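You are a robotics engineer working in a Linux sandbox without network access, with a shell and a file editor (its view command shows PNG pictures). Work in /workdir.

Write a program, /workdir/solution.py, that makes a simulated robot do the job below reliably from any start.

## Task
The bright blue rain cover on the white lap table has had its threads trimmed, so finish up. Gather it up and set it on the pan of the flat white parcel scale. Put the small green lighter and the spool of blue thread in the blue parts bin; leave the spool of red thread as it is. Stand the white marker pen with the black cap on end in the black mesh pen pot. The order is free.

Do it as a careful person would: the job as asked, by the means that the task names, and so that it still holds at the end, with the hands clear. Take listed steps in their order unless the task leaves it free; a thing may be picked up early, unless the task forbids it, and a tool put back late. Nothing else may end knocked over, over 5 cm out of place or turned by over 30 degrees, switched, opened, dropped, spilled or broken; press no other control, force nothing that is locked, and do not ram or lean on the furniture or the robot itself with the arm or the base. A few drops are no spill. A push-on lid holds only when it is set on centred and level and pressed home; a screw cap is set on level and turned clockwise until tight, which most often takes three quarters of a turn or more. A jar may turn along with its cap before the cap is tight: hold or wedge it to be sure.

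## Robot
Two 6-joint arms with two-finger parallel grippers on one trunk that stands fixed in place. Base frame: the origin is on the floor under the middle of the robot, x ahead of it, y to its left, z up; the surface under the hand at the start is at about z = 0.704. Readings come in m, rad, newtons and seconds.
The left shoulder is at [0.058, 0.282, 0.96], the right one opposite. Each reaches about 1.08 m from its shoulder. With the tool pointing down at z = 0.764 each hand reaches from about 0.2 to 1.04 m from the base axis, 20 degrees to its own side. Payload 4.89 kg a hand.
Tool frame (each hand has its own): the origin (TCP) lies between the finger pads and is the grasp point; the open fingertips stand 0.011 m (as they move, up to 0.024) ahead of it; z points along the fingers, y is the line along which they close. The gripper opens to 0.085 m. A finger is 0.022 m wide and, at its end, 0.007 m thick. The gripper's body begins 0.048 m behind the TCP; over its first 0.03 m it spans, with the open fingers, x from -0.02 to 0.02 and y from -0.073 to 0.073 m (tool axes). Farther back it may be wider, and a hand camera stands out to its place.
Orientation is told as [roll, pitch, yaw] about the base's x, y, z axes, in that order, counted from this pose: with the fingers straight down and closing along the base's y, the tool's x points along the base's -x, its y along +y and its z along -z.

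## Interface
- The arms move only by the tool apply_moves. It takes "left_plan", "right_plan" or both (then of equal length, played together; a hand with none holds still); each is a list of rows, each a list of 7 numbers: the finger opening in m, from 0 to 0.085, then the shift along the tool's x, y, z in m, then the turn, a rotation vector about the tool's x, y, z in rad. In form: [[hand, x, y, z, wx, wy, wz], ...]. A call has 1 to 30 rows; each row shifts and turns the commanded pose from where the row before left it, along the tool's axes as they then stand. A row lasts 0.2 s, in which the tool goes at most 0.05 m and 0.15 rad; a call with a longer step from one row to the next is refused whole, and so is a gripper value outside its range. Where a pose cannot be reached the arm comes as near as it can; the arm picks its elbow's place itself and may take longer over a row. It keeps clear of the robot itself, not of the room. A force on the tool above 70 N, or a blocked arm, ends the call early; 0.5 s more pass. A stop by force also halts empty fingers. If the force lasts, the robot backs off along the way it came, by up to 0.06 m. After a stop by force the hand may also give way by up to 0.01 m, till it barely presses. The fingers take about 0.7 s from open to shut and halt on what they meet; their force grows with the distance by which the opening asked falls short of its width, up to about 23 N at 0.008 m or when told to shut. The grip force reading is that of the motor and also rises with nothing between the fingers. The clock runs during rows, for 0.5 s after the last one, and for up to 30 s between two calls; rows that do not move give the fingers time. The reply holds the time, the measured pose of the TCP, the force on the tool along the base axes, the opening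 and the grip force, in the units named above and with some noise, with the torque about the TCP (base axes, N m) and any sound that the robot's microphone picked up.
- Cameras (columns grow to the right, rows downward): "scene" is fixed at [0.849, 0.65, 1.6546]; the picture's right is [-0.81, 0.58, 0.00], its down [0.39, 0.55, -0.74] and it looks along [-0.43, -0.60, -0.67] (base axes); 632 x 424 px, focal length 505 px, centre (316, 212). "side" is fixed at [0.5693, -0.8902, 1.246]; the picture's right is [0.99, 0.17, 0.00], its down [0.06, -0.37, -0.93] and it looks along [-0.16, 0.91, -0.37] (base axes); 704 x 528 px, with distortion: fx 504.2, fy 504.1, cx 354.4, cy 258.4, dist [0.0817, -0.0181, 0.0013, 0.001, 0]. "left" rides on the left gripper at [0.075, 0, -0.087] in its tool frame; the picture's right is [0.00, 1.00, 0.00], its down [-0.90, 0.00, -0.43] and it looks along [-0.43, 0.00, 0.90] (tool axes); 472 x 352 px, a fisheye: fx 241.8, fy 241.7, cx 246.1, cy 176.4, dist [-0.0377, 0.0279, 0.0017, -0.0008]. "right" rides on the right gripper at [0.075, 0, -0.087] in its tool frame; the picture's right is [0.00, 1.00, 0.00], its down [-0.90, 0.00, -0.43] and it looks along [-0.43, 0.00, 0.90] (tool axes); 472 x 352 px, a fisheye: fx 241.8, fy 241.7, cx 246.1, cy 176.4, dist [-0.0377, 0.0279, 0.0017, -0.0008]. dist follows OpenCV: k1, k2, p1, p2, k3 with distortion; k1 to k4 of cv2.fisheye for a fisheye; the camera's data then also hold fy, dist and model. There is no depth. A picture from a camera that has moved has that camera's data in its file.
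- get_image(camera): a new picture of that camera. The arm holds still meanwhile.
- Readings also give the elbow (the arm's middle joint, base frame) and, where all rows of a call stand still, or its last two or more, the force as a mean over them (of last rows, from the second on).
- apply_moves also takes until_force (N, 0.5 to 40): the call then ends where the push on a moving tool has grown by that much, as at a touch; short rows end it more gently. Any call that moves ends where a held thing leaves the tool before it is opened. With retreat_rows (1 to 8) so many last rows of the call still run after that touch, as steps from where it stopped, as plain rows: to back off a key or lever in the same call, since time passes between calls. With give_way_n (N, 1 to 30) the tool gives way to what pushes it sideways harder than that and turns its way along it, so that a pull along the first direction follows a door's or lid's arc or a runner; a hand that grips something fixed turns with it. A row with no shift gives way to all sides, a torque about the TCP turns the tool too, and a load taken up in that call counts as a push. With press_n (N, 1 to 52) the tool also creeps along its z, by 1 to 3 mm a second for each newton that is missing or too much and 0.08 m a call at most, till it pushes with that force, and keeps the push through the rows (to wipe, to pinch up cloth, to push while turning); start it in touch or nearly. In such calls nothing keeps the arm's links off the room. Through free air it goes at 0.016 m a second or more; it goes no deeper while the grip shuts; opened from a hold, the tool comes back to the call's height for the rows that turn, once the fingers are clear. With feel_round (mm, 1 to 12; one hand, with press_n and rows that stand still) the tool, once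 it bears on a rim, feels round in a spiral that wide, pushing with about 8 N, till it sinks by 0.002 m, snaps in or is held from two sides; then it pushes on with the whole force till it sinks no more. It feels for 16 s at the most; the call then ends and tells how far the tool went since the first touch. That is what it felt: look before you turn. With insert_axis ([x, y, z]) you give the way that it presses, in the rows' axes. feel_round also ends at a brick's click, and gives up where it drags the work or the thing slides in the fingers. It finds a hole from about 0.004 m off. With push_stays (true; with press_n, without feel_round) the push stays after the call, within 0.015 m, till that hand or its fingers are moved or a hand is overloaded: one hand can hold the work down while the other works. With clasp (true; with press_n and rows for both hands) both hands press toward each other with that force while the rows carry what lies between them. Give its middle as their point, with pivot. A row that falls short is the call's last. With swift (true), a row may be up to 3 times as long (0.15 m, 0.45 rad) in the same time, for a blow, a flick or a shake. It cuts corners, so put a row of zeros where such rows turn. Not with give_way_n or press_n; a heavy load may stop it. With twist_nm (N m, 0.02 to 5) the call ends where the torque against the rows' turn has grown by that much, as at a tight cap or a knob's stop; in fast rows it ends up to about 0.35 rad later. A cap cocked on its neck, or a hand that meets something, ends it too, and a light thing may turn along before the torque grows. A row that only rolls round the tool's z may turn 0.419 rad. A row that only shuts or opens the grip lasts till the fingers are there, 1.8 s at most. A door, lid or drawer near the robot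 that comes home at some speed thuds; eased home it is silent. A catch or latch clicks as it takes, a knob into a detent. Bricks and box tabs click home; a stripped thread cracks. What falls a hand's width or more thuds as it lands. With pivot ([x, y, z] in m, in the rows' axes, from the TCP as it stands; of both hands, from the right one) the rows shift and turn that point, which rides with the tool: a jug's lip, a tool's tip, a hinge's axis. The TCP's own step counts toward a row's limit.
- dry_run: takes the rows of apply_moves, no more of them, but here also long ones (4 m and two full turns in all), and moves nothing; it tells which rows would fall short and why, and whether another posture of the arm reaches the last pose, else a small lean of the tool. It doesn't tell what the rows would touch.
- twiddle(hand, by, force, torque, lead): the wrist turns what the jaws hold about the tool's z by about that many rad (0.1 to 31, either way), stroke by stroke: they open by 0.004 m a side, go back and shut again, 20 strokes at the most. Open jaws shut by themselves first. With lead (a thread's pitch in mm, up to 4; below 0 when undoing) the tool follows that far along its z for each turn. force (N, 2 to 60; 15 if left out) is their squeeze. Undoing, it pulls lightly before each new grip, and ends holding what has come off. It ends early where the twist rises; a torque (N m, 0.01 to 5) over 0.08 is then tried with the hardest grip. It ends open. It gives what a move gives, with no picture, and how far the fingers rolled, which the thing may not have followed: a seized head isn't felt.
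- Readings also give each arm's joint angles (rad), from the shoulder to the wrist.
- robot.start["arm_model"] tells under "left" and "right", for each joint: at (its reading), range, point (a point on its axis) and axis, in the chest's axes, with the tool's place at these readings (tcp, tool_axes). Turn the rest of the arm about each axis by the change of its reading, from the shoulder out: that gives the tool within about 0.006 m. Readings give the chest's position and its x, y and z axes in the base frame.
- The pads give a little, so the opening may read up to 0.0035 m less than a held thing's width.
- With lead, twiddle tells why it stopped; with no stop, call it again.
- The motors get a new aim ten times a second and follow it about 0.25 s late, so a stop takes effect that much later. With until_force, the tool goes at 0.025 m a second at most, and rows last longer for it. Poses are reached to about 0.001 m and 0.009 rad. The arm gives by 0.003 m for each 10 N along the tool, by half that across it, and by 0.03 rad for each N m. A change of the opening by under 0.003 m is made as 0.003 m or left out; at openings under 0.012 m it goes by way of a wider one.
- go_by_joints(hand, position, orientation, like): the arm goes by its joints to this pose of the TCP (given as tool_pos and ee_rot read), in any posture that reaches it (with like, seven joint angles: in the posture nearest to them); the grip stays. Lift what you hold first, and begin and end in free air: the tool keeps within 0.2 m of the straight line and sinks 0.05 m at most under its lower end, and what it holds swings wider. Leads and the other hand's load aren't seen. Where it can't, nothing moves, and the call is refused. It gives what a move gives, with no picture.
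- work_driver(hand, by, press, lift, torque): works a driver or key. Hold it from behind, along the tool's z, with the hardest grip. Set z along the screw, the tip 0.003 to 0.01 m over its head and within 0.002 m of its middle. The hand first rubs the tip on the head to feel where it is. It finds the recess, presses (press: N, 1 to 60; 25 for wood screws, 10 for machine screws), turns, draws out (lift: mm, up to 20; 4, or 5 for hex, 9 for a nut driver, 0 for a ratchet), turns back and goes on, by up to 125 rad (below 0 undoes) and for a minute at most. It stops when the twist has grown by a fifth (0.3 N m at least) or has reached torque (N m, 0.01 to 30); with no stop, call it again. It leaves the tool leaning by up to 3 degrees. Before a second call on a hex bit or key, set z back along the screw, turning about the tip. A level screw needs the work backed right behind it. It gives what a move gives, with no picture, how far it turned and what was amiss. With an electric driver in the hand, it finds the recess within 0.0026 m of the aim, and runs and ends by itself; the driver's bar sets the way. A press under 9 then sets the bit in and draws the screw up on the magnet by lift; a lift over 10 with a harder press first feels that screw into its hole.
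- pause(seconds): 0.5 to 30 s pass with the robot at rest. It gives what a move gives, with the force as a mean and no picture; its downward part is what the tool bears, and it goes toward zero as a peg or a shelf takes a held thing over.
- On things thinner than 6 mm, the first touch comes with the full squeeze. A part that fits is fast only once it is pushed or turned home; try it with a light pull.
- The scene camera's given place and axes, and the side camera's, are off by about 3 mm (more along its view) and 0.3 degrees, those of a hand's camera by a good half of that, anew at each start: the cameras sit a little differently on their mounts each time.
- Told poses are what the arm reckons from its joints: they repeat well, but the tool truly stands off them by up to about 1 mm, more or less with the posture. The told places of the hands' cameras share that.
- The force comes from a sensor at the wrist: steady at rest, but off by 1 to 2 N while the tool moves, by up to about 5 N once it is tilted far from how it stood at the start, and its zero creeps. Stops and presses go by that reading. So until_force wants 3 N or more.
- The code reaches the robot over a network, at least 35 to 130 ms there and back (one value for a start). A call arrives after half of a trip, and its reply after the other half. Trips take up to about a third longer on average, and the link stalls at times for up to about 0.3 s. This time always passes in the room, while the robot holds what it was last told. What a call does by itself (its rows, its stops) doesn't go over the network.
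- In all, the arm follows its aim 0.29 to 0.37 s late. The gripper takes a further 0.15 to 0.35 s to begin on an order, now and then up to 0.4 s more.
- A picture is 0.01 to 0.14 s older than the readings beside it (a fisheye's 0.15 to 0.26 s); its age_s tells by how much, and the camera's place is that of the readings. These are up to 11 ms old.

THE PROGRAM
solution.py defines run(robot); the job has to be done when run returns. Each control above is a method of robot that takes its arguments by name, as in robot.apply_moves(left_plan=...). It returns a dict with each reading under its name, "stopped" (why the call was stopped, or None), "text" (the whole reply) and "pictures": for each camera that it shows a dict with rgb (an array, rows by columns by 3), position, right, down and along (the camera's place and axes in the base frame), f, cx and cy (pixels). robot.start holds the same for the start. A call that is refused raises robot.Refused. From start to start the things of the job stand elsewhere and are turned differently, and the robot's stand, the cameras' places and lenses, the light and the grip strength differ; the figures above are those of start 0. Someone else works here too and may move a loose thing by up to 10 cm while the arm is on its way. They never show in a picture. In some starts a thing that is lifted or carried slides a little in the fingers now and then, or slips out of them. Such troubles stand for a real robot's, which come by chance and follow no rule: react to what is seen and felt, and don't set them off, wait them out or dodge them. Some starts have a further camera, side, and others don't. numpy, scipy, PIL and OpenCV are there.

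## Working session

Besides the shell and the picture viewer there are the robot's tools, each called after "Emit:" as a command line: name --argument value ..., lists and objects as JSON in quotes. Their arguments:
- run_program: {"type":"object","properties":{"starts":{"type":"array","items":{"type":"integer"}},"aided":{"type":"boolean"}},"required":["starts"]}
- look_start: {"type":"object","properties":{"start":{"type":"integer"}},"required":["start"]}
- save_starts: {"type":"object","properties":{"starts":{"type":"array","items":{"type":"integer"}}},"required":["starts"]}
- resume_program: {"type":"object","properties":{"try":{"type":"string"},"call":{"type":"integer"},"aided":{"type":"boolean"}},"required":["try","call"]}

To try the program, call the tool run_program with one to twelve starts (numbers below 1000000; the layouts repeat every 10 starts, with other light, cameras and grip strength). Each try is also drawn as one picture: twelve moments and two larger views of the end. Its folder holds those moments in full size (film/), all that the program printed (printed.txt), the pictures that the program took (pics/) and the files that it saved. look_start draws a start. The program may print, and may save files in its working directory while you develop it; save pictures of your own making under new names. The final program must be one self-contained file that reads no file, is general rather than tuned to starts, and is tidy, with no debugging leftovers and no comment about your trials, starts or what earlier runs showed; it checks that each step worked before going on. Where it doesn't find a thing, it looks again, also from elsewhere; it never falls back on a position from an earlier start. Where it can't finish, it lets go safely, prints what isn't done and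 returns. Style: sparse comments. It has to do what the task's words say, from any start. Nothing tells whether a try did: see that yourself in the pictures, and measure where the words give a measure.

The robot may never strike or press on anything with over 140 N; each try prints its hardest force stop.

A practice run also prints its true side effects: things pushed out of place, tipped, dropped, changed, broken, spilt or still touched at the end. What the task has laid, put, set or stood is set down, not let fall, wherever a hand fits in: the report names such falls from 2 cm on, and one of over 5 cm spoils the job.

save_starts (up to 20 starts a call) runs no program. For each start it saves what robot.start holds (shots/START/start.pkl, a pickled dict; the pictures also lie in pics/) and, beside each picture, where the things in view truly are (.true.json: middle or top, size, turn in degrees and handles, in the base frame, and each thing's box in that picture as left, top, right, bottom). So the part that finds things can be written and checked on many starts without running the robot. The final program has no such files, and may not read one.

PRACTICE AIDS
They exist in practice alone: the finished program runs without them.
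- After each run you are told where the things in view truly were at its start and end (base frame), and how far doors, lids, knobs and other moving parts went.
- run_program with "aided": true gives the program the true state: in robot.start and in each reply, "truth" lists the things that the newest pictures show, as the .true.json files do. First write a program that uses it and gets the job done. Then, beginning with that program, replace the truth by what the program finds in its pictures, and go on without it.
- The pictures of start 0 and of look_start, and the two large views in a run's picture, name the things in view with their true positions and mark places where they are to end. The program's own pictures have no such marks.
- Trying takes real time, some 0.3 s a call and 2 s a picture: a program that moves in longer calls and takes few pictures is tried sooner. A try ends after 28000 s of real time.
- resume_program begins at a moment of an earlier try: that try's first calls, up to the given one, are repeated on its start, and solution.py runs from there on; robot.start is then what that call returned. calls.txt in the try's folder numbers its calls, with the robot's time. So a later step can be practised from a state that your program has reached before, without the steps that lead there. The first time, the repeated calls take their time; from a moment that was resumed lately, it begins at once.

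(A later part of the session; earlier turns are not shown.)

```bash
cd /workdir; cat src/3_arm.py
```

```text
# ---------------------------------------------------------------- the arms

def attitude(yaw, lean=0.0, toward=None):
    """Tool axes, turned by yaw from the start pose, then with the fingertips leaning toward a heading."""
    yaw, lean, toward = np.broadcast_arrays(yaw, lean, yaw if toward is None else toward)
    return turn(lean[..., None] * heading(toward - np.pi / 2)) @ turn(yaw[..., None] * UP) @ TOOL_DOWN


def tip(opening):
    """How far the fingertips stand ahead of the TCP."""
    return 0.024 - 2.3 * (opening - 0.01) ** 2


def tcp_height(axes, opening):
    """Height of the TCP over a surface that the fingertips touch."""
    return tip(opening) * -axes[..., 2, 2] + 0.011 * np.abs(axes[..., 2, 0]) \
        + (opening / 2 + 0.007) * np.abs(axes[..., 2, 1])


def hand_balls(opening):
    """The hand as balls (x, y, z, radius) in the tool's axes."""
    balls = [(0, 0, z, 0.04) for z in (-0.125, -0.15, -0.18)] + [(0, 0, z, 0.052) for z in (-0.21, -0.25, -0.28)]
    balls += [(0.08, 0, -0.097, 0.023), (0.052, 0, -0.112, 0.009)] + [(-0.042, 0, z, 0.019) for z in (-0.092, -0.108)]
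    for s in (-1, 1):
        balls += [(x, s * (opening / 2 + 0.004), tip(opening) - z, 0.005)
                  for x in (-0.007, 0.007) for z in (0.005, 0.02)]
        balls += [(0, s * (opening / 2 + 0.018), tip(opening) - 0.049, 0.013), (0, s * 0.018, -0.072, 0.023),
                  (0, s * (0.04 + 0.3 * opening), -0.048, 0.01),
                  (0, s * (0.058 + 0.05 * opening), -0.063 - 0.25 * opening, 0.007)]
    return np.array(balls)


class Arm:
    """One arm: its geometry, its readings and its moves. A pose is (position, axes) of the TCP."""

    def __init__(self, robot, name):
        self.robot, self.name, self.reply = robot, name, robot.start
        self.order, self.load, self.hanging = OPEN, NOTHING, NOTHING
        model = robot.start["arm_model"][name]
        point, across = np.array(model["point"]), np.array(model["axis"][1])
        self.base = point[0] + robot.start["chest position"]
        self.offsets = (point - point[0]) @ across
        flat = point - np.outer(self.offsets, across)
        self.upper, self.fore = np.linalg.norm(flat[[3, 4]] - flat[[1, 3]], axis=1)
        self.wrist = abs((point[6] - point[4]) @ model["axis"][5])
        self.hand = (model["tcp"] - point[5]) @ np.array(model["tool_axes"])[:, 2]
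        self.limits = np.array(model["range"])[[1, 3, 4]]

    @property
    def pose(self):
        axes = Rotation.from_euler("xyz", self.reply[f"{self.name}_ee_rot"]).as_matrix() @ TOOL_DOWN
        return np.array(self.reply[f"{self.name}_tool_pos"]), axes

    @property
    def opening(self):
        return self.reply[f"{self.name}_grip_width"]

    def facing(self, point):
        """Heading of the arm's plane when the wrist is at a point."""
        v = point - self.base
        return bearing(v) - np.arcsin(np.clip(self.offsets[6] / np.hypot(v[..., 0], v[..., 1]), -1, 1))

    def posture(self, position, axes):
        """For poses: how far (rad) they stay from the joints' ends, and the links as balls."""
        centre = position - self.hand * axes[..., 2]
        angle = self.facing(centre)
        ahead, across = heading(angle), heading(angle + np.pi / 2)
        link = np.cross(axes[..., 2], across)
        bent = np.linalg.norm(link, axis=-1)
        link /= bent[..., None] + 1e-9
        wrist = centre - self.wrist * link
        out, up = ((wrist - self.base) * ahead).sum(-1), wrist[..., 2] - self.base[2]
        cosine = (out ** 2 + up ** 2 - self.upper ** 2 - self.fore ** 2) / (2 * self.upper * self.fore)
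        bend = np.arccos(np.clip(cosine, -1, 1))
        lift = np.arctan2(out, up) - np.arctan2(self.fore * np.sin(bend), self.upper + self.fore * np.cos(bend))
        nod = lift + bend + np.pi / 2 - np.arctan2((link * ahead).sum(-1), link[..., 2])
        roll = np.arccos(np.clip(-(axes[..., 0] * link).sum(-1), -1, 1))
        room = [np.minimum(q - low, high - q) for q, (low, high) in zip((lift, bend, nod), self.limits)]
        slack = np.min(room + [2.95 - roll, bent - 0.2, 5 * (((centre - self.base) * ahead).sum(-1) - 0.09)], 0)
        elbow = self.base + self.upper * (np.sin(lift)[..., None] * ahead + np.cos(lift)[..., None] * UP)
        end = wrist + (self.offsets[3] - self.offsets[6]) * across
        balls = [self.base + t * (elbow - self.base) + self.offsets[1] * across for t in (0.6, 0.8, 1)]
        balls += [(1 - t) * (elbow + self.offsets[3] * across) + t * end for t in np.linspace(0, 1, 6)]
        return slack, np.stack(balls + [wrist, (wrist + end) / 2], -2)

    def balls(self, position, axes, opening, load=None):
        """Centres and radii of links, hand and load at poses."""
        local = np.vstack([hand_balls(opening), self.load if load is None else load])
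        links = self.posture(position, axes)[1]
        centres = [links, position[..., None, :] + local[:, :3] @ np.swapaxes(axes, -1, -2),
                   position[..., None, :] + self.hanging[:, :3]]
        radii = np.concatenate([np.full(links.shape[-2], 0.06), local[:, 3], self.hanging[:, 3]])
        return np.concatenate(centres, -2), radii

    def within_reach(self, position, axes):
        """The position, drawn in toward the shoulder or out from it as far as needed."""
        out = heading(bearing(position - self.base))
        for shift in sorted(np.arange(-0.5, 0.25, 0.01), key=abs):
            if self.posture(position + shift * out, axes)[0] > 0.25:
                return position + shift * out
        return position

    def between(self, a, b, shares):
        """Poses on the way from a to b that keep the wrist from winding up."""
        ends = []
        for position, axes in (a, b):
            swing = np.cross(-UP, axes[:, 2])
            swing *= np.arccos(np.clip(-axes[2, 2], -1, 1)) / (np.linalg.norm(swing) + 1e-9)
            facing = self.facing(position - self.hand * axes[:, 2])
            ends.append([*position, *swing, facing + wrap(bearing(-(turn(-swing) @ axes)[:, 0]) - facing)])
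        ends = np.array(ends)
        mixed = ends[0] + np.outer(shares, ends[1] - ends[0])
        return mixed[:, :3], turn(mixed[:, 3:6]) @ turn(np.outer(mixed[:, 6], UP)) @ TOOL_DOWN

    def rows(self, a, b, shares, opening=None):
        positions, axes = self.between(a, b, shares)
        shifts = np.einsum("nji,nj->ni", axes[:-1], np.diff(positions, axis=0))
        turns = Rotation.from_matrix(np.swapaxes(axes[:-1], 1, 2) @ axes[1:]).as_rotvec()
        return np.column_stack([np.full(len(shifts), self.order if opening is None else opening), shifts, turns])

    def eased_rows(self, goal, step=0.048, at_least=2):
        rough = self.rows(self.pose, goal, np.linspace(0, 1, 21))
        longest = max(np.linalg.norm(rough[:, 1:4], axis=1).max() / step,
                      np.linalg.norm(rough[:, 4:], axis=1).max() / 0.14)
        t = np.linspace(0, 1, max(at_least, int(20 * 1.5 * longest) + 1) + 1)
        return self.rows(self.pose, goal, t * t * (3 - 2 * t))

    def play(self, rows, **options):
        """Runs rows and tells why they were stopped, if they were."""
        for i in range(0, len(rows), 30):
            self.reply = self.robot.apply_moves(**{f"{self.name}_plan": np.asarray(rows)[i:i + 30].tolist()}, **options)
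            if self.reply["stopped"]:
                return self.reply["stopped"]
        return None

    def move(self, position, axes=None):
        goal = np.asarray(position), self.pose[1] if axes is None else axes
        for _ in range(2):
            stopped = self.play(self.eased_rows(goal, 0.048 if self.order > 0.01 else 0.035))
            if stopped or np.linalg.norm(self.reply[f"{self.name}_wrist_force"]) > 20:
                raise Trouble(f"the {self.name} hand was stopped: {stopped or 'it presses on something'}")
            if np.linalg.norm(self.pose[0] - goal[0]) < 0.012:
                return
        raise Trouble(f"the {self.name} hand does not get there")

    def feel(self, position, axes=None, force=4.0):
        """Goes slowly toward a place and tells whether it touched something on the way."""
        goal = np.asarray(position), self.pose[1] if axes is None else axes
        count = int(np.linalg.norm(goal[0] - self.pose[0]) / 0.005) + 2
        return bool(self.play(self.rows(self.pose, goal, np.linspace(0, 1, count + 1)), until_force=force))

    def drag(self, shift):
        """Goes slowly sideways while pressing on what the fingertips touch."""
        rows = self.rows(self.pose, (self.pose[0] + shift, self.pose[1]), np.r_[np.zeros(5), np.linspace(0, 1, 16)])
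        self.play(rows, press_n=6.0)

    def fingers(self, opening):
        self.order = opening
        self.play([[opening, 0, 0, 0, 0, 0, 0]] * 2)
        return self.opening

    def can_follow(self, poses, opening):
        """Asks the robot whether it gets through these poses without meeting itself."""
        poses = [self.pose] + list(poses)
        shares = np.linspace(0, 1, min(5, 30 // (len(poses) - 1)) + 1)
        rows = np.vstack([self.rows(a, b, shares, opening) for a, b in zip(poses, poses[1:])])
        try:
            return "fall short" not in self.robot.dry_run(**{f"{self.name}_plan": rows.tolist()})["text"]
        except self.robot.Refused:
            return False

    def picture(self):
        position, axes = self.pose
        held = np.column_stack([position + self.load[:, :3] @ axes.T, self.load[:, 3]])
        return View(self.robot.get_image(camera=self.name)["pictures"][self.name], self.opening, held)
```

```bash
cd /workdir; sed -n 255,375p src/4_job.py; cat src/2_room.py
```

```text
        yaw, lean, out = options(bearing(way) + ALL_ROUND, np.arange(0, 0.61, 0.1), (0, 0.002, 0.004))
        axes, top = attitude(yaw, lean, bearing(-way)), max(z + radius for *_, z, radius in BODIES[thing.kind])
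        position = (thing.foot + np.outer(out, way) + np.outer(top + tcp_height(axes, 0.0), UP)
                    - tip(0.0) * axes[..., 2] * [1, 1, 0])
        choices = []
        for arm in self.arms:
            cost = self.descent_cost(arm, position, axes, 0.0, OVER_BIN, [name]) + 20 * lean + 1000 * out
            choices += [(cost[i], arm, position[i], axes[i]) for i in range(len(cost))]
        return self.first_workable(choices, 0.0, lambda p, a: [(p + OVER_BIN * UP, a), (p, a), (p + DRAG * way, a)])

    def draw_clear(self, name):
        """Drags a thing that lies too close to another one into the open."""
        thing, ways = self.room.things[name], heading(ALL_ROUND)
        body = np.array(BODIES[thing.kind])
        path = thing.world(body[:, :3]) + ways[:, None, None] * np.array([DRAG / 2, DRAG])[:, None, None]
        room = self.room.thing_gap(path, body[:, 3], [name]).sum(1)
        way = ways[np.argmax(room - np.maximum(self.room.overhang(thing.foot + DRAG * ways), 0) / 2)]
        arm, position, axes, seen = self.approach(name, partial(self.plan_drag, name, way), OVER_BIN)
        position = position + seen.foot - self.room.things[name].foot
        arm.fingers(0.0)
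        arm.move(position + 0.03 * UP, axes)
        if arm.feel(position - 0.015 * UP, axes) and arm.pose[0][2] < position[2] + 0.009:
            arm.drag(DRAG * way)
        arm.move(arm.pose[0] + OVER_BIN * UP)
        arm.fingers(READY)

    def pick(self, name, plan):
        """Takes a thing from the bench by the grasp that plan(thing) gives."""
        for arm in self.arms:
            arm.order = READY
        try:
            arm, position, axes, seen = self.approach(name, plan, HOVER)
        except NoRoom:
            self.draw_clear(name)
            self.locate(name)
            arm, position, axes, seen = self.approach(name, plan, HOVER)
        thing = self.room.things[name]
        position, axes = seen.world(thing.local(position)), turn(UP * (seen.yaw - thing.yaw)) @ axes
        arm.order = opening = float(gape(seen, axes))
        arm.move(position + 0.05 * UP, axes)
        touched = arm.feel(position - 0.012 * UP, axes)
        if touched:
            if arm.pose[0][2] > position[2] + 0.009:
                raise Trouble(f"the fingers came down on something at the {name}")
            seen.foot[2] += arm.pose[0][2] - position[2]
            position = at_height(position, arm.pose[0][2])
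        clear = 0.009 if seen.kind == "spool" else 0.0015
        arm.move(position + (tcp_height(axes, opening - 0.028) - tcp_height(axes, opening) + clear) * UP, axes)
        if not 0.008 < arm.fingers(0.0) < opening - 0.016:
            arm.fingers(opening)
            raise Trouble(f"the fingers missed the {name}")
        body = np.array(BODIES[seen.kind])
        middle_of_grip = (seen.world(body[:, :3]) - arm.pose[0]) @ arm.pose[1]
        arm.load = np.column_stack([middle_of_grip - [0, middle_of_grip[:, 1].mean(), 0], body[:, 3]])
        self.taken, self.taken_from, self.guesses[name] = name, arm.pose, [seen]
        del self.room.things[name]
        arm.move(arm.pose[0] + HOVER * UP)
        if not self.holds(arm):
            raise Trouble(f"the {name} slipped out")
        return arm, seen.kind

    def let_go(self, arm, opening):
        arm.fingers(opening)
        arm.load = arm.hanging = NOTHING

    def set_down(self, arm):
        """Lowers what is held to where it was taken, or else straight down."""
        position, axes = self.taken_from
        try:
            arm.move(arm.within_reach(at_height(arm.pose[0], max(arm.pose[0][2], self.room.floor + 0.24)), arm.pose[1]))
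            self.travel(arm, arm.within_reach(position + (0.2 if len(arm.hanging) else HOVER) * UP, axes), axes)
        except Trouble:
            position, axes = at_height(arm.pose[0], self.room.floor + 0.02), arm.pose[1]
        if self.holds(arm):
            arm.feel(position + (0.02 if len(arm.hanging) else -0.01) * UP, axes)

    def recover(self):
        """Empties the hands, notes where to look for what they had, and brings them up."""
        for arm in self.arms:
            if self.holds(arm):
                self.set_down(arm)
            if len(arm.hanging):
                self.cover = arm.pose[0]
            if len(arm.load):
                self.guesses[self.taken].insert(0, Thing(self.taken, at_height(arm.pose[0], self.room.floor)))
            if arm.order == 0:
                self.let_go(arm, AJAR)
            if arm.pose[0][2] < 1.1:
                arm.move(arm.within_reach(arm.pose[0] + 0.12 * UP, arm.pose[1]))
            arm.order = READY

    def first_workable(self, choices, opening, poses):
        """Of (cost, arm, ...) the cheapest whose poses the robot agrees to."""
        for cost, arm, *rest in sorted(choices, key=lambda choice: choice[0])[:25]:
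            if cost < 100:
                self.make_way_for(arm)
                way = poses(*rest)
                if arm.can_follow(self.route(arm, arm.pose, way[0])[0] + way[1:], opening):
                    return arm, *rest
        raise NoRoom("there is no room for the hand")

    # ------------------------------------------------------------ lighter and spool

    def plan_grasp(self, name, thing):
        """The handiest grasp that has room. A fallen spool may also be taken by its ends."""
        turns, skews, shift, pitch, roll = GRASPS[thing.kind]
        turned, skew, along, pitch, roll = options(turns, skews, (-shift, 0, shift), np.arange(-pitch, pitch + 0.1, 0.2),
                                                   np.arange(-roll, roll + 0.1, 0.15))
        yaw = thing.yaw + turned + skew
        axes = attitude(yaw, np.hypot(pitch, roll), yaw + np.arctan2(roll, pitch))
        gapes = gape(thing, axes)
        position = thing.foot + along[:, None] * heading(yaw - skew) + np.outer(tcp_height(axes, gapes), UP)
        position -= 0.015 * axes[..., 2] * [1, 1, 0]
        liking = (5 * np.abs(pitch + 0.25) + 20 * np.abs(roll) + 15 * np.abs(skew) + np.abs(along) / shift
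                  + 2 * (gapes > READY))
        choices, box = [], self.room.things["bin"]
        for arm, opening in product(self.arms, set(gapes)):
            p, a, cost = (values[gapes == opening] for values in (position, axes, liking))
            cost += self.descent_cost(arm, p, a, opening, HOVER, [name]) + 3 * apart(box.foot, arm.base)
            cost += 0.3 * np.abs(wrap(bearing(-a[..., 0]) - arm.facing(p)))
            cost += self.bin_places(arm, np.array([(0, 0, 0.012, 0.012)]), opening - 0.022, -UP)[2].min()
# ---------------------------------------------------------------- the room

def surface_points(views):
    """Points of textured surfaces, from a sweep of level planes through the views."""
    points, match = [], []
    for z in SURFACE + np.arange(-0.06, 0.415, 0.01):
        plane, total, squares, count = grid(AREA, z, 0.005).astype(np.float32), 0.0, 0.0, 0.0
        for view in views:
            image = view.read("colour", plane)
            seen = cv2.erode(np.isfinite(image[..., 0]).astype(np.float32), np.ones((7, 7)))
            image = cv2.GaussianBlur(np.nan_to_num(image), (0, 0), 0.7)
            image -= cv2.blur(image, (7, 7))
            energy = np.einsum("ijk,ijk->ij", image, image)
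            gain = seen / np.sqrt(cv2.blur(energy, (7, 7)) + 0.004)
            total, squares, count = total + image * gain[..., None], squares + energy * gain ** 2, count + seen
        pairs = np.einsum("ijk,ijk->ij", total, total) - squares
        agreed = cv2.blur(pairs, (7, 7)) / (count * (count - 1) + 12)
        points.append(plane[agreed > 0.15])
        match.append(agreed[agreed > 0.15])
    points, match = np.concatenate(points), np.concatenate(match)
    votes, vetoes = np.zeros(len(points)), np.zeros(len(points))
    for view in views:
        shape = view.hidden.shape
        u, v = np.clip(view.pixel(points).astype(int), 0, np.array(shape[::-1]) - 1).T
        seen = (view.hidden[v, u] == 0) & (u > 0) & (v > 0)
        best = np.zeros(shape, np.float32)
        np.maximum.at(best, (v, u), match)
        best = cv2.dilate(best, np.ones((3, 3)))[v, u]
        votes += seen & (match > 0.8 * best)
        vetoes += seen & (match <= 0.8 * best)
    View.layer.cache_clear()
    return points[(votes >= 4) & (votes >= vetoes)]


def commonest(heights, default):
    if len(heights) < 50:
        return default
    values, counts = np.unique(heights, return_counts=True)
    return float(heights[np.abs(heights - values[counts.argmax()]) < 0.015].mean())


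# Solids of the things as (x0, x1, y, half width, rounding, top).
SOLIDS = {
    "bin": [(-0.117, 0.117, y, 0.003, 0, BIN_HIGH) for y in (-0.072, 0.072)]
           + [(0.111, 0.117, y, 0.006, 0, BIN_HIGH) for y in (-0.068, 0.068)]
           + [(-0.118, -0.105, 0, 0.075, 0, BIN_HIGH), (0.11, 0.118, 0, 0.075, 0, BIN_LIP)],
    "pot": [(-0.04, 0.04, 0, 0.04, 0.04, POT_HIGH)],
    "scale": [(-0.11, 0.11, 0, 0.085, 0.02, SCALE_HIGH)],
    "lighter": [(-0.048, 0.048, 0, 0.012, 0, 0.012)],
    "marker": [(-PEN_HALF, PEN_HALF, 0, PEN_RADIUS, 0, 2 * PEN_RADIUS)],
    "spool": [(-0.014, 0.014, 0, 0.014, 0.014, SPOOL_HIGH)],
    "lying spool": [(-0.022, 0.022, 0, 0.014, 0, 2 * SPOOL_RADIUS)],
    "standing marker": [(-0.05, 0.05, 0, 0.05, 0.05, 0.145)],
    "heap": [(-0.085, 0.085, 0, 0.085, 0.085, 0.08)],
}


class Room:
    """The heights of bench and lap table, the tall clutter and the things that were found."""

    def __init__(self, views):
        points = surface_points(views)
        z = points[:, 2]
        self.floor = commonest(z[z < SURFACE + 0.08], SURFACE) - 0.003
        self.shelf = commonest(z[z > self.floor + 0.15], self.floor + 0.25)
        self.things = {}
        self.corner = np.array([AREA[0][0] - 0.3, AREA[1][0] - 0.1, self.floor])
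        self.table = points[(np.abs(z - self.shelf) < 0.03) & (points[:, 0] > TRUNK)]
        tall = np.round((points[(z > self.floor + 0.14) & (points[:, 0] > TRUNK)] - self.corner) / 0.01).astype(int)
        count = np.zeros((150, 190, 70), np.float32)
        np.add.at(count, tuple(tall.T), 1)
        solid = (count > 0) & (ndimage.uniform_filter(count, 3) * 27 > 14)
        lumps, _ = ndimage.label(ndimage.maximum_filter(solid, 3))
        solid &= np.bincount(lumps.ravel(), (count * solid).ravel())[lumps] > 20
        solid = np.logical_or.accumulate(solid[..., ::-1], 2)[..., ::-1]
        self.field = 0.01 * (ndimage.distance_transform_edt(~solid) - ndimage.distance_transform_edt(solid))

    def clutter_gap(self, points, radii):
        cells = np.moveaxis((points - self.corner) / 0.01, -1, 0)
        return (ndimage.map_coordinates(self.field, cells, order=1, mode="nearest") - radii).min(-1)

    def overhang(self, points):
        """How far points lie outside the stretch of bench between the things that stand on it."""
        feet = [thing.foot + 0.03 * heading(yaw) for thing in self.things.values() for yaw in np.arange(6.0)]
        edges = ConvexHull(np.vstack(feet + [np.median(self.table, 0)])[:, :2]).equations
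        return (points[:, :2] @ edges[:, :2].T + edges[:, 2]).max(1)

    def thing_gap(self, points, radii, ignore=()):
        gap = np.full(points.shape[:-2], 1.0)
        for name, thing in self.things.items():
            if name not in ignore:
                x, y, z = np.moveaxis(thing.local(points), -1, 0)
                for x0, x1, y0, half, round_by, top in SOLIDS[thing.kind]:
                    out, over = slab(x, y - y0, x0, x1, half, round_by), z - top
                    away = np.hypot(np.maximum(out, 0), np.maximum(over, 0)) + np.minimum(np.maximum(out, over), 0)
                    gap = np.minimum(gap, (away - radii).min(-1))
        return gap
```

```bash
cd /workdir; cat src/1_see.py
```

```text
# ---------------------------------------------------------------- pictures

def colour_cast(rgb):
    """The picture's colour cast, judged from its nearly grey pixels."""
    some = rgb[::4, ::4].reshape(-1, 3).astype(np.float32)
    some = some[(some.mean(1) > 50) & (some.max(1) < 245)] + 1
    tint, cast = np.log(some / some.mean(1, keepdims=True)), np.zeros(3)
    for spread in (0.25, 0.12, 0.06):
        grey = tint[np.abs(tint - cast).max(1) < spread]
        if len(grey) > 200:
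            cast = np.median(grey, 0)
    return np.exp(cast).astype(np.float32)


def colour_layer(rgb, name):
    if name == "colour":
        return np.log(rgb + 12)
    if name == "light":
        return np.log(rgb.mean(2) + 15)
    r, g, b = np.moveaxis(cv2.GaussianBlur(rgb, (0, 0), 0.6), -1, 0)
    if name == "green":
        return ramp((g - np.maximum(r, b)) / (g + 10), 0.08, 0.3)
    if name == "red":
        return ramp((r - np.maximum(g, b)) / (r + 10), 0.2, 0.45)
    if name == "pale":
        return ramp((np.min([r, g, b], 0) + 12) / (np.max([r, g, b], 0) + 12), 0.6, 0.8)
    vivid = ramp((b - np.maximum(r, g)) / (b + 10), 0.52, 0.62)
    if name == "vivid":
        return vivid
    depth, hue = {"blue": ((0.2, 0.32), (-0.03, 0.04)), "bluish": ((0.12, 0.2), (-0.06, 0))}[name]
    return ramp((b - g) / (b + 10), *depth) * ramp((g - r) / (b + 10), *hue) * (1 - vivid)


class View:
    """A picture as colour layers that can be read at points of the room; NaN where nothing is seen."""

    def __init__(self, pic, opening=OPEN, held=NOTHING):
        self.pic, self.eye = pic, np.asarray(pic["position"], float)
        self.axes = np.array([pic["right"], pic["down"], pic["along"]], float)
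        self.fisheye, self.cast = pic.get("model") == "fisheye", colour_cast(pic["rgb"])
        self.hidden = np.zeros(pic["rgb"].shape[:2], np.uint8)
        if self.fisheye:
            v, u = np.indices(self.hidden.shape)
            u, v = np.abs(u - pic["cx"]) / pic["f"], (v - pic["cy"]) / pic["f"]
            between, beside = (u < (opening / 2 - 0.004) / 0.135) & (v < 0.48), (u > 0.25 + 3.7 * opening) & (v < 0.28)
            self.hidden[~((v < 0.07 + 0.6 * opening) | between | beside) | (np.hypot(u, v) > 1.0)] = 1
            for ball in held:
                size = 1.4 * pic["f"] * ball[3] / np.linalg.norm(ball[:3] - self.eye)
                cv2.circle(self.hidden, self.pixel(ball[:3]).astype(int).tolist(), int(size) + 3, 1, -1)

    @lru_cache(maxsize=60)
    def layer(self, name):
        image = colour_layer(self.pic["rgb"].astype(np.float32) / self.cast, name)
        image[self.hidden > 0] = np.nan
        return image

    def pixel(self, points):
        x, y, z = np.moveaxis(((points - self.eye) @ self.axes.T).astype(np.float32), -1, 0)
        k = [float(c) for c in self.pic.get("dist", np.zeros(5))]
        if self.fisheye:
            r = np.hypot(x, y) + 1e-9
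            t = np.arctan2(r, z)
            s = t * t
            gain = t * (1 + s * (k[0] + s * (k[1] + s * (k[2] + s * k[3])))) / r
            u, v = x * gain, y * gain
        else:
            x, y = x / np.maximum(z, 1e-3), y / np.maximum(z, 1e-3)
            s = np.minimum(x * x + y * y, 1.5)
            gain = 1 + s * (k[0] + s * (k[1] + s * k[4]))
            u = x * gain + 2 * k[2] * x * y + k[3] * (s + 2 * x * x)
            v = y * gain + k[2] * (s + 2 * y * y) + 2 * k[3] * x * y
        return np.stack([self.pic["cx"] - 0.5 + self.pic["f"] * u,
                         self.pic["cy"] - 0.5 + self.pic.get("fy", self.pic["f"]) * v], -1).astype(np.float32)

    def read(self, layer, points):
        uv = self.pixel(points)
        flat = uv.ndim < 3
        values = cv2.remap(self.layer(layer), uv.reshape(1, -1, 2) if flat else uv, None, cv2.INTER_LINEAR,
                           borderMode=cv2.BORDER_CONSTANT, borderValue=(np.nan,) * 3)
        return values[0] if flat else values


def grid(area, z, step):
    x, y = np.meshgrid(*(np.arange(low, high, step) for low, high in area), indexing="ij")
    return np.stack([x, y, np.full_like(x, z)], -1)


def around(point, radius):
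    return (point[0] - radius, point[0] + radius), (point[1] - radius, point[1] + radius)


def middle(stack):
    """Median over the first axis of what is not NaN; zero where all is."""
    stack = np.sort(stack, 0)
    count = np.isfinite(stack).sum(0)[None]
    low, high = (np.take_along_axis(stack, np.maximum(i, 0), 0)[0] for i in ((count - 1) // 2, count // 2))
    return np.nan_to_num((low + high) / 2)


def smooth(image, size):
    seen = np.isfinite(image)
    blurred = cv2.blur(np.nan_to_num(image), (size, size)) / (cv2.blur(seen.astype(np.float32), (size, size)) + 1e-6)
    return np.where(seen, blurred, np.nan).astype(np.float32)


def plan_view(views, layer, points):
    """What the views agree on in a level plane."""
    maps = np.empty((len(views), *points.shape[:2]), np.float32)
    for image, view in zip(maps, views):
        image[:] = view.read(layer, points)
        if layer == "light":
            image -= smooth(image, int(0.35 / (points[1, 0, 0] - points[0, 0, 0])))
    return middle(maps)


def peaks(score, points, count, spacing):
    """The best separate places of a score map, as (index, point, score)."""
    score, found = score.copy(), []
    for _ in range(count):
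        i = np.unravel_index(score.argmax(), score.shape)
        found.append((i, points[i], float(score[i])))
        score[np.linalg.norm(points - points[i], axis=-1) < spacing] = -np.inf
    return found


def polish(score, thing, size):
    """The thing at the nearby pose that has the best score."""
    def moved(d):
        return Thing(thing.kind, thing.foot + [d[0], d[1], 0], thing.yaw + d[2] / size)

    best = optimize.minimize(lambda d: -score(moved(d)), np.zeros(3), method="Nelder-Mead",
                             options={"initial_simplex": np.vstack([np.zeros(3), 0.06 * size * np.eye(3)]),
                                      "xatol": 1e-4, "fatol": 1e-3, "maxfev": 200})
    thing = moved(best.x)
    thing.score = -float(best.fun)
    return thing


# ---------------------------------------------------------------- things

def slab(x, y, x0, x1, half, round_by=0.0):
    """Signed distance to a rectangle with rounded corners."""
    dx, dy = np.abs(x - (x0 + x1) / 2) - (x1 - x0) / 2 + round_by, np.abs(y) - half + round_by
    return np.hypot(np.maximum(dx, 0), np.maximum(dy, 0)) + np.minimum(np.maximum(dx, dy), 0) - round_by


@dataclass
class Pattern:
    """How a thing looks from above: patches (x0, x1, y, half width, rounding, value) on one layer."""
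    layer: str
    height: float
    half: tuple
    patches: list
    step: float
    turns: np.ndarray
    faint: float = 0.1
    bulge: float = 0.0
    in_sight: float = 0.8

    def paint(self, x, y, soft):
        image = np.zeros(x.shape)
        for x0, x1, y0, half, round_by, value in self.patches:
            image += (value - image) * ramp(slab(x, y - y0, x0, x1, half, round_by), soft, -soft)
        return image

    def scan(self, image, yaw):
        """Correlation with a plan view at every place, for one heading."""
        n = int(np.hypot(*self.half) / self.step) + 1
        x, y, _ = np.moveaxis(grid([(-n, n + 1)] * 2, 0, 1) * self.step @ turn(UP * yaw), -1, 0)
        window = (np.abs(x) < self.half[0]) & (np.abs(y) < self.half[1])
        model = self.paint(x, y, self.step)
        model = (model - model[window].mean()) / model[window].std()
        weight = window / window.sum()
        spread = cv2.filter2D(image ** 2, -1, weight) - cv2.filter2D(image, -1, weight) ** 2
        return cv2.filter2D(image, -1, weight * model) / np.sqrt(np.maximum(spread, 0) + self.faint ** 2)

    def fit(self, views, thing):
        local = grid([(-h, h) for h in self.half], self.height, self.step / 2).reshape(-1, 3)
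        model = self.paint(local[:, 0], local[:, 1], 0.0015)

        def score(pose):
            scores = []
            for view in views:
                facing = pose.local(view.eye) * [0, 1, 1]
                values = view.read(self.layer, pose.world(local + self.bulge * unit(facing)))
                seen = np.isfinite(values)
                if seen.mean() > self.in_sight:
                    a, b = values[seen] - values[seen].mean(), model[seen] - model[seen].mean()
                    scores.append((a * b).mean() / b.std() / np.hypot(a.std(), self.faint))
            return np.mean(sorted(scores)[len(scores) // 3:]) if scores else 0.0

        thing = polish(score, thing, self.half[0])
        thing.yaw *= len(self.turns) > 1
        return thing


HALF_TURN, FULL_TURN = np.radians(np.arange(0, 180, 7.5)), np.radians(np.arange(0, 360, 7.5))
PATTERNS = {
    "lighter": Pattern("green", 0.01, (0.047, 0.026), [(-0.033, 0.033, 0, 0.012, 0, 1)], 0.003, HALF_TURN),
    "marker": Pattern("light", PEN_RADIUS, (0.075, 0.018),
                      [(-0.0675, 0.0675, 0, 0.009, 0, -0.9), (-0.0595, 0.02, 0, 0.0085, 0, 1)], 0.0025, FULL_TURN,
                      faint=0.15, bulge=0.007),
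    "scale": Pattern("light", SCALE_HIGH, (0.128, 0.103),
                     [(-0.11, 0.11, 0, 0.085, 0.02, 1), (-0.099, -0.074, 0, 0.03, 0, 0.2),
                      (-0.095, -0.077, -0.055, 0.009, 0.009, -1)], 0.005, FULL_TURN),
    "spool": Pattern("light", SPOOL_HIGH, (0.019, 0.019),
                     [(-0.014, 0.014, 0, 0.014, 0.014, 1), (-0.0035, 0.0035, 0, 0.0035, 0.0035, -0.5)], 0.002, [0.0]),
    "lying spool": Pattern("blue", SPOOL_RADIUS, (0.03, 0.025), [(-0.018, 0.018, 0, 0.0125, 0, 1)], 0.002, HALF_TURN,
                           bulge=0.01, in_sight=0.65),
    "bin": Pattern("blue", BIN_HIGH / 2, (0.16, 0.12), [(-0.116, 0.116, 0, 0.075, 0, 1)], 0.008, HALF_TURN),
}


def find_pattern(kind, views, area, floor, count=3):
    pattern = PATTERNS[kind]
    points = grid(area, floor + pattern.height, pattern.step)
    image = plan_view(views, pattern.layer, points)
    best, yaws = np.full(image.shape, -np.inf), np.zeros(image.shape)
    for yaw in pattern.turns:
        score = pattern.scan(image, yaw)
        best, yaws = np.maximum(best, score), np.where(score > best, yaw, yaws)
    return [Thing(kind, at_height(point, floor), float(yaws[i]), score)
            for i, point, score in peaks(best, points, count, pattern.half[0])]


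def find_flat(kind, views, area, floor):
    return [PATTERNS[kind].fit(views, thing) for thing in find_pattern(kind, views, area, floor)]


def bin_outline(view, thing):
    """The bin's walls and floor, drawn into a view."""
    (l, w), h = BIN_HALF, BIN_HIGH
    faces = [[(-l, s * w, 0), (l, s * w, 0), (l, s * w, h), (-l, s * w, h)] for s in (-1, 1)]
    faces += [[(x, -w, 0), (x, w, 0), (x, w, top), (x, -w, top)] for x, top in ((-l, h), (l, BIN_LIP))]
    faces += [[(l, s * w, 0), (l, s * (w - 0.009), 0), (l, s * (w - 0.009), h), (l, s * w, h)] for s in (-1, 1)]
    faces += [[(-l, -w, 0), (l, -w, 0), (l, w, 0), (-l, w, 0)]]
    faces = np.array(faces)
    edges = np.linspace(faces, np.roll(faces, -1, 1), 6, endpoint=False, axis=2).reshape(len(faces), -1, 3)
    rows, columns = view.hidden.shape
    image = np.zeros((2 * rows, 2 * columns), np.uint8)
    for polygon in np.clip(view.pixel(thing.world(edges)), -1500, 1500):
        cv2.fillPoly(image, [np.round(16 * (2 * polygon + 0.5)).astype(np.int32)], 255, shift=4)
    return cv2.resize(image, (columns, rows), interpolation=cv2.INTER_AREA).astype(np.float32) / 255


def fit_bin(views, guess, turned=0.0):
    masks = []
    for view in views:
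        blue = view.layer("bluish")
        near = (cv2.dilate(bin_outline(view, guess), np.ones((31, 31))) > 0) & np.isfinite(blue)
        solid = ndimage.binary_erosion(ndimage.binary_fill_holes(view.layer("blue") > 0.5))
        if near.sum() > 1500:
            masks.append((view, near, np.maximum(blue, solid)[near]))

    def overlap(pose):
        pairs = [(bin_outline(view, pose)[near], blue) for view, near, blue in masks]
        return np.mean([(a * b).sum() / (np.maximum(a, b).sum() + 1) for a, b in pairs]) if pairs else 0.0

    return polish(overlap, Thing("bin", guess.foot, guess.yaw + turned), 0.12)


def find_bin(views, area, floor):
    guess = find_pattern("bin", views, area, floor, 1)[0]
    return [fit_bin(views, guess, i * np.pi / 2) for i in range(4)]


def through_bin(box, eye, points):
    """Whether the sight lines to points meet the bin, and whether the points lie in it."""
    size, start = np.array([*BIN_HALF, BIN_HIGH]) + 0.004, box.local(eye)
    way = box.local(points) - start + 1e-9
    a, b = (-size - start) / way, (size - start) / way
    enter, leave = np.minimum(a, b).max(-1), np.maximum(a, b).min(-1)
    return enter < np.minimum(leave, 1), (enter < 1) & (leave > 1)


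class PastBin:
    """A view in which the bin's own colours are left out, and what the bin hides is not seen."""

    def __init__(self, view, box):
        self.view, self.box, self.eye = view, box, view.eye

    def read(self, layer, points):
        values = self.view.read(layer, points)
        met, inside = through_bin(self.box, self.eye, points)
        values[met & ~inside] = np.nan
        if layer in ("blue", "pale"):
            values[inside] = 0
        return values


def roundness(image, radius, step):
    """How well the edges of a plan view follow a circle about each place."""
    gx, gy = np.gradient(cv2.GaussianBlur(image, (0, 0), 0.7))
    along, across, energy = (cv2.GaussianBlur(np.nan_to_num(part), (0, 0), 0.9)
                             for part in (gx * gx - gy * gy, 2 * gx * gy, gx * gx + gy * gy))
    n = int(radius / step) + 4
    x, y = np.indices((2 * n + 1,) * 2) - n
    ring, angle = ramp(np.abs(np.hypot(x, y) - radius / step), 1.5, 0.5), 2 * np.arctan2(y, x)
    ring /= ring.sum()
    return (cv2.filter2D(along / (energy + 4e-4), -1, ring * np.cos(angle))
            + cv2.filter2D(across / (energy + 4e-4), -1, ring * np.sin(angle)))


def find_pot(views, area, floor):
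    """The pot shows as two equal circles, the rim right over the bottom."""
    step, marks = 0.002, []
    for height in (POT_HIGH - 0.001, POT_FLOOR):
        points, total, count = grid(area, floor + height, step), 0.0, 0.0
        for view in views:
            image = view.read("light", points)
            total = total + roundness(image, POT_RADIUS - 0.001, step)
            count = count + cv2.blur(np.isfinite(image).astype(np.float32), (41, 41))
        marks.append(np.maximum(total, 0) / np.maximum(count, min(2, len(views))))
    score = np.sqrt(marks[0] * (marks[0] + 2 * ndimage.maximum_filter(marks[1], 3)) / 3)
    return [Thing("pot", at_height(point, floor), 0.0, value) for _, point, value in peaks(score, points, 3, 0.05)]


def thread_spots(colour, views, area, floor):
    """Small spots of a thread's colour that stay put from view to view."""
    points = grid(area, floor + SPOOL_RADIUS, 0.003)
    total, weight = 0.0, 0.5
    for view in views:
        image = view.read(colour, points)
        ray = points - view.eye
        slant = ramp(np.hypot(ray[..., 0], ray[..., 1]) / np.abs(ray[..., 2]), 0.2, 0.6)
        spot = np.nan_to_num(smooth(image, 4) - 1.5 * smooth(image, 25))
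        total = total + np.maximum(spot, -0.2)
        weight = weight + np.isfinite(image) * np.maximum(slant, spot)
    return [point for _, point, _ in peaks(total / weight, points, 5, 0.05)]


def level(views, layer, thing, local):
    """The usual value of a layer on some points of a thing."""
    return float(middle(np.array([view.read(layer, thing.world(local)) for view in views]).ravel()))


def find_spool(colour, views, area, floor):
    """A standing spool is a white disc over coloured thread; a fallen one is thread between white ends."""
    spots, found = thread_spots(colour, views, area, floor), []
    tops = find_pattern("spool", views, area, floor)
    tops += [find_pattern("spool", views, around(spot, 0.03), floor, 1)[0] for spot in spots]
    for top in tops:
        spool, shown = PATTERNS["spool"].fit(views, top), []
        for view in views:
            front = spool.foot + 0.012 * heading(bearing(view.eye - spool.foot))
            side = view.read(colour, front + np.outer(np.arange(0.004, 0.036, 0.003), UP))
            if np.isfinite(side).all():
                shown.append(np.sort(side)[-4:].mean())
        white = min(level(views, "pale", spool, [0.008 * way + SPOOL_HIGH * UP]) for way in heading(np.arange(6.0)))
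        spool.score *= ramp(max(shown, default=0), 0.1, 0.4) * ramp(white, 0.2, 0.6)
        found.append(spool)
    for spot in spots if colour == "blue" else ():
        spool = PATTERNS["lying spool"].fit(views, find_pattern("lying spool", views, around(spot, 0.04), floor, 1)[0])
        thread = level(views, "light", spool, [(x, 0, 0.024) for x in (-0.01, 0, 0.01)])
        ends = [max(level(views, "light", spool, [(end * x, y, 0.024) for y in (-0.005, 0, 0.005)])
                    for x in (0.018, 0.02, 0.022)) for end in (-1, 1)]
        spool.score *= 0.9 * ramp(min(ends) - thread, 0.1, 0.4)
        found.append(spool)
    return found


def prove_marker(views, pen):
    """A white barrel, lighter than what lies on both sides, between a black tail and a long, glossy cap."""
    def light(x0, x1, y=0.0):
        return level(views, "light", pen, [(x, y, PEN_RADIUS) for x in np.linspace(x0, x1, 9)])

    def streaks(x0, x1):
        across = np.array([light(x0, x1, y) for y in np.linspace(-0.016, 0.016, 17)])
        return np.ptp(across - np.linspace(across[0], across[-1], 17))

    barrel, cap = light(-0.052, 0.013), min(light(0.027, 0.06, y) for y in (-0.005, 0, 0.005))
    tail = min(light(x, x) for x in np.arange(-0.072, -0.057, 0.002))
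    sides = max(light(-0.052, 0.013, y) for y in (-0.016, 0.016))
    proof = min(ramp(barrel - cap, 0.3, 0.6), ramp(barrel - tail, 0.1, 0.35), ramp(barrel - sides, 0.04, 0.2))
    gloss = ramp(streaks(0.032, 0.06) - streaks(-0.1, -0.072), -0.3, 0.3)
    pen.score *= (0.6 + 0.4 * proof * (tail > 0)) * (0.82 + 0.18 * gloss)
    return pen


def find_marker(views, area, floor):
    """Each barrel is tried with the cap at either end, and counts for less where that stays in doubt."""
    found = []
    for pen in find_pattern("marker", views, area, floor, 5):
        ways = pen, Thing("marker", pen.world([-0.04, 0, 0]), pen.yaw + np.pi)
        worse, pen = sorted((prove_marker(views, refit(views, way)) for way in ways), key=lambda t: t.score)
        pen.score = min(pen.score, 0.51 + 1.5 * (pen.score - worse.score))
        found.append(pen)
    return found


def cover_patches(views, area, z):
    """The cover-blue patches that the views agree on in a level plane, each as its points."""
    points = grid(area, z, 0.005)
    maps = np.array([view.read("vivid", points) for view in views])
    share = np.nansum(maps, 0) / np.maximum(np.isfinite(maps).sum(0), min(3, len(views)))
    blue = ndimage.binary_fill_holes(ndimage.binary_closing(share > 0.55, iterations=3))
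    labels, count = ndimage.label(ndimage.binary_opening(blue, iterations=2))
    return [patch for patch in (points[labels == i + 1] for i in range(count)) if len(patch) > 150]


def lies_in_bin(name, view, box):
    """Whether the green of the lighter or the white of a spool shows on the bin's floor."""
    points = box.world(grid([(0.012 - h, h - 0.012) for h in BIN_HALF], BIN_FLOOR + 0.015, 0.002))
    share = (BIN_HIGH - BIN_FLOOR - 0.015) / (view.eye[2] - points[..., 2:])
    in_sight = (np.abs(box.local(points + share * (view.eye - points))[..., :2]) < np.array(BIN_HALF) - 0.004).all(-1)
    green = view.read("green", points)
    if name == "lighter":
        return (in_sight & (green > 0.4)).sum() > 100
    red = np.where(in_sight, view.read("colour", points)[..., 0], np.nan)
    red -= ndimage.median_filter(np.nan_to_num(red, nan=middle(red.ravel())), 21)
    return ((red > 0.5) & (view.read("pale", points) > 0.15) & ~ndimage.maximum_filter(green > 0.15, 5)).sum() > 20


def stands_in_pot(views, pot):
    """Whether a white barrel with a black upper end rises from the pot's bottom, the same in all views."""
    spots = grid([(-0.032, 0.033)] * 2, 0, 0.004).reshape(-1, 3)
    spots = spots[np.linalg.norm(spots, axis=1) < 0.032]
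    feet = spots[:, None, None] + POT_FLOOR * UP
    along = unit(spots[:, None] + POT_HIGH * UP - feet)

    def light(view, stretch, offsets):
        lines = pot.foot + feet + np.arange(*stretch, 0.005)[:, None] * along
        across = unit(np.cross(lines - view.eye, along))
        values = [view.read("light", (lines + y * across).reshape(len(spots), -1, 3)) for y in offsets]
        return np.reshape(values, (len(offsets), len(spots) ** 2, -1))

    def proof(view, barrel, end):
        white = light(view, barrel, (-0.004, 0, 0.004)).min(0)
        ridge = white - light(view, barrel, (-0.0125, 0.0125)).max(0)
        black = light(view, end, (-0.004, 0, 0.004)).max(0).mean(1)
        ridge, white = (np.sort(np.nan_to_num(values), 1)[:, -6:].mean(1) for values in (ridge, white))
        return np.nan_to_num(np.minimum(ridge, (white - black) / 2))

    cap_up, cap_down = ((0.02, 0.076), (0.1, 0.131)), ((0.055, 0.111), (0.13, 0.136))
    return any(np.min([proof(view, *way) for view in views], 0).max() > 0.16 for way in (cap_up, cap_down))


FINDERS = {
    "scale": (partial(find_flat, "scale"), 0.65),
    "bin": (find_bin, 0.75),
    "pot": (find_pot, 0.48),
    "lighter": (partial(find_flat, "lighter"), 0.74),
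    "spool": (partial(find_spool, "blue"), 0.55),
    "red spool": (partial(find_spool, "red"), 0.45),
    "marker": (find_marker, 0.62),
}


def refit(views, thing):
    return fit_bin(views, thing) if thing.kind == "bin" else PATTERNS[thing.kind].fit(views, thing)


def find(name, views, area, floor, slack=0.0):
    """The likely places of a thing, best first."""
    finder, enough = FINDERS[name]
    return sorted((t for t in finder(views, area, floor) if t.score >= enough - slack), key=lambda t: -t.score)
```

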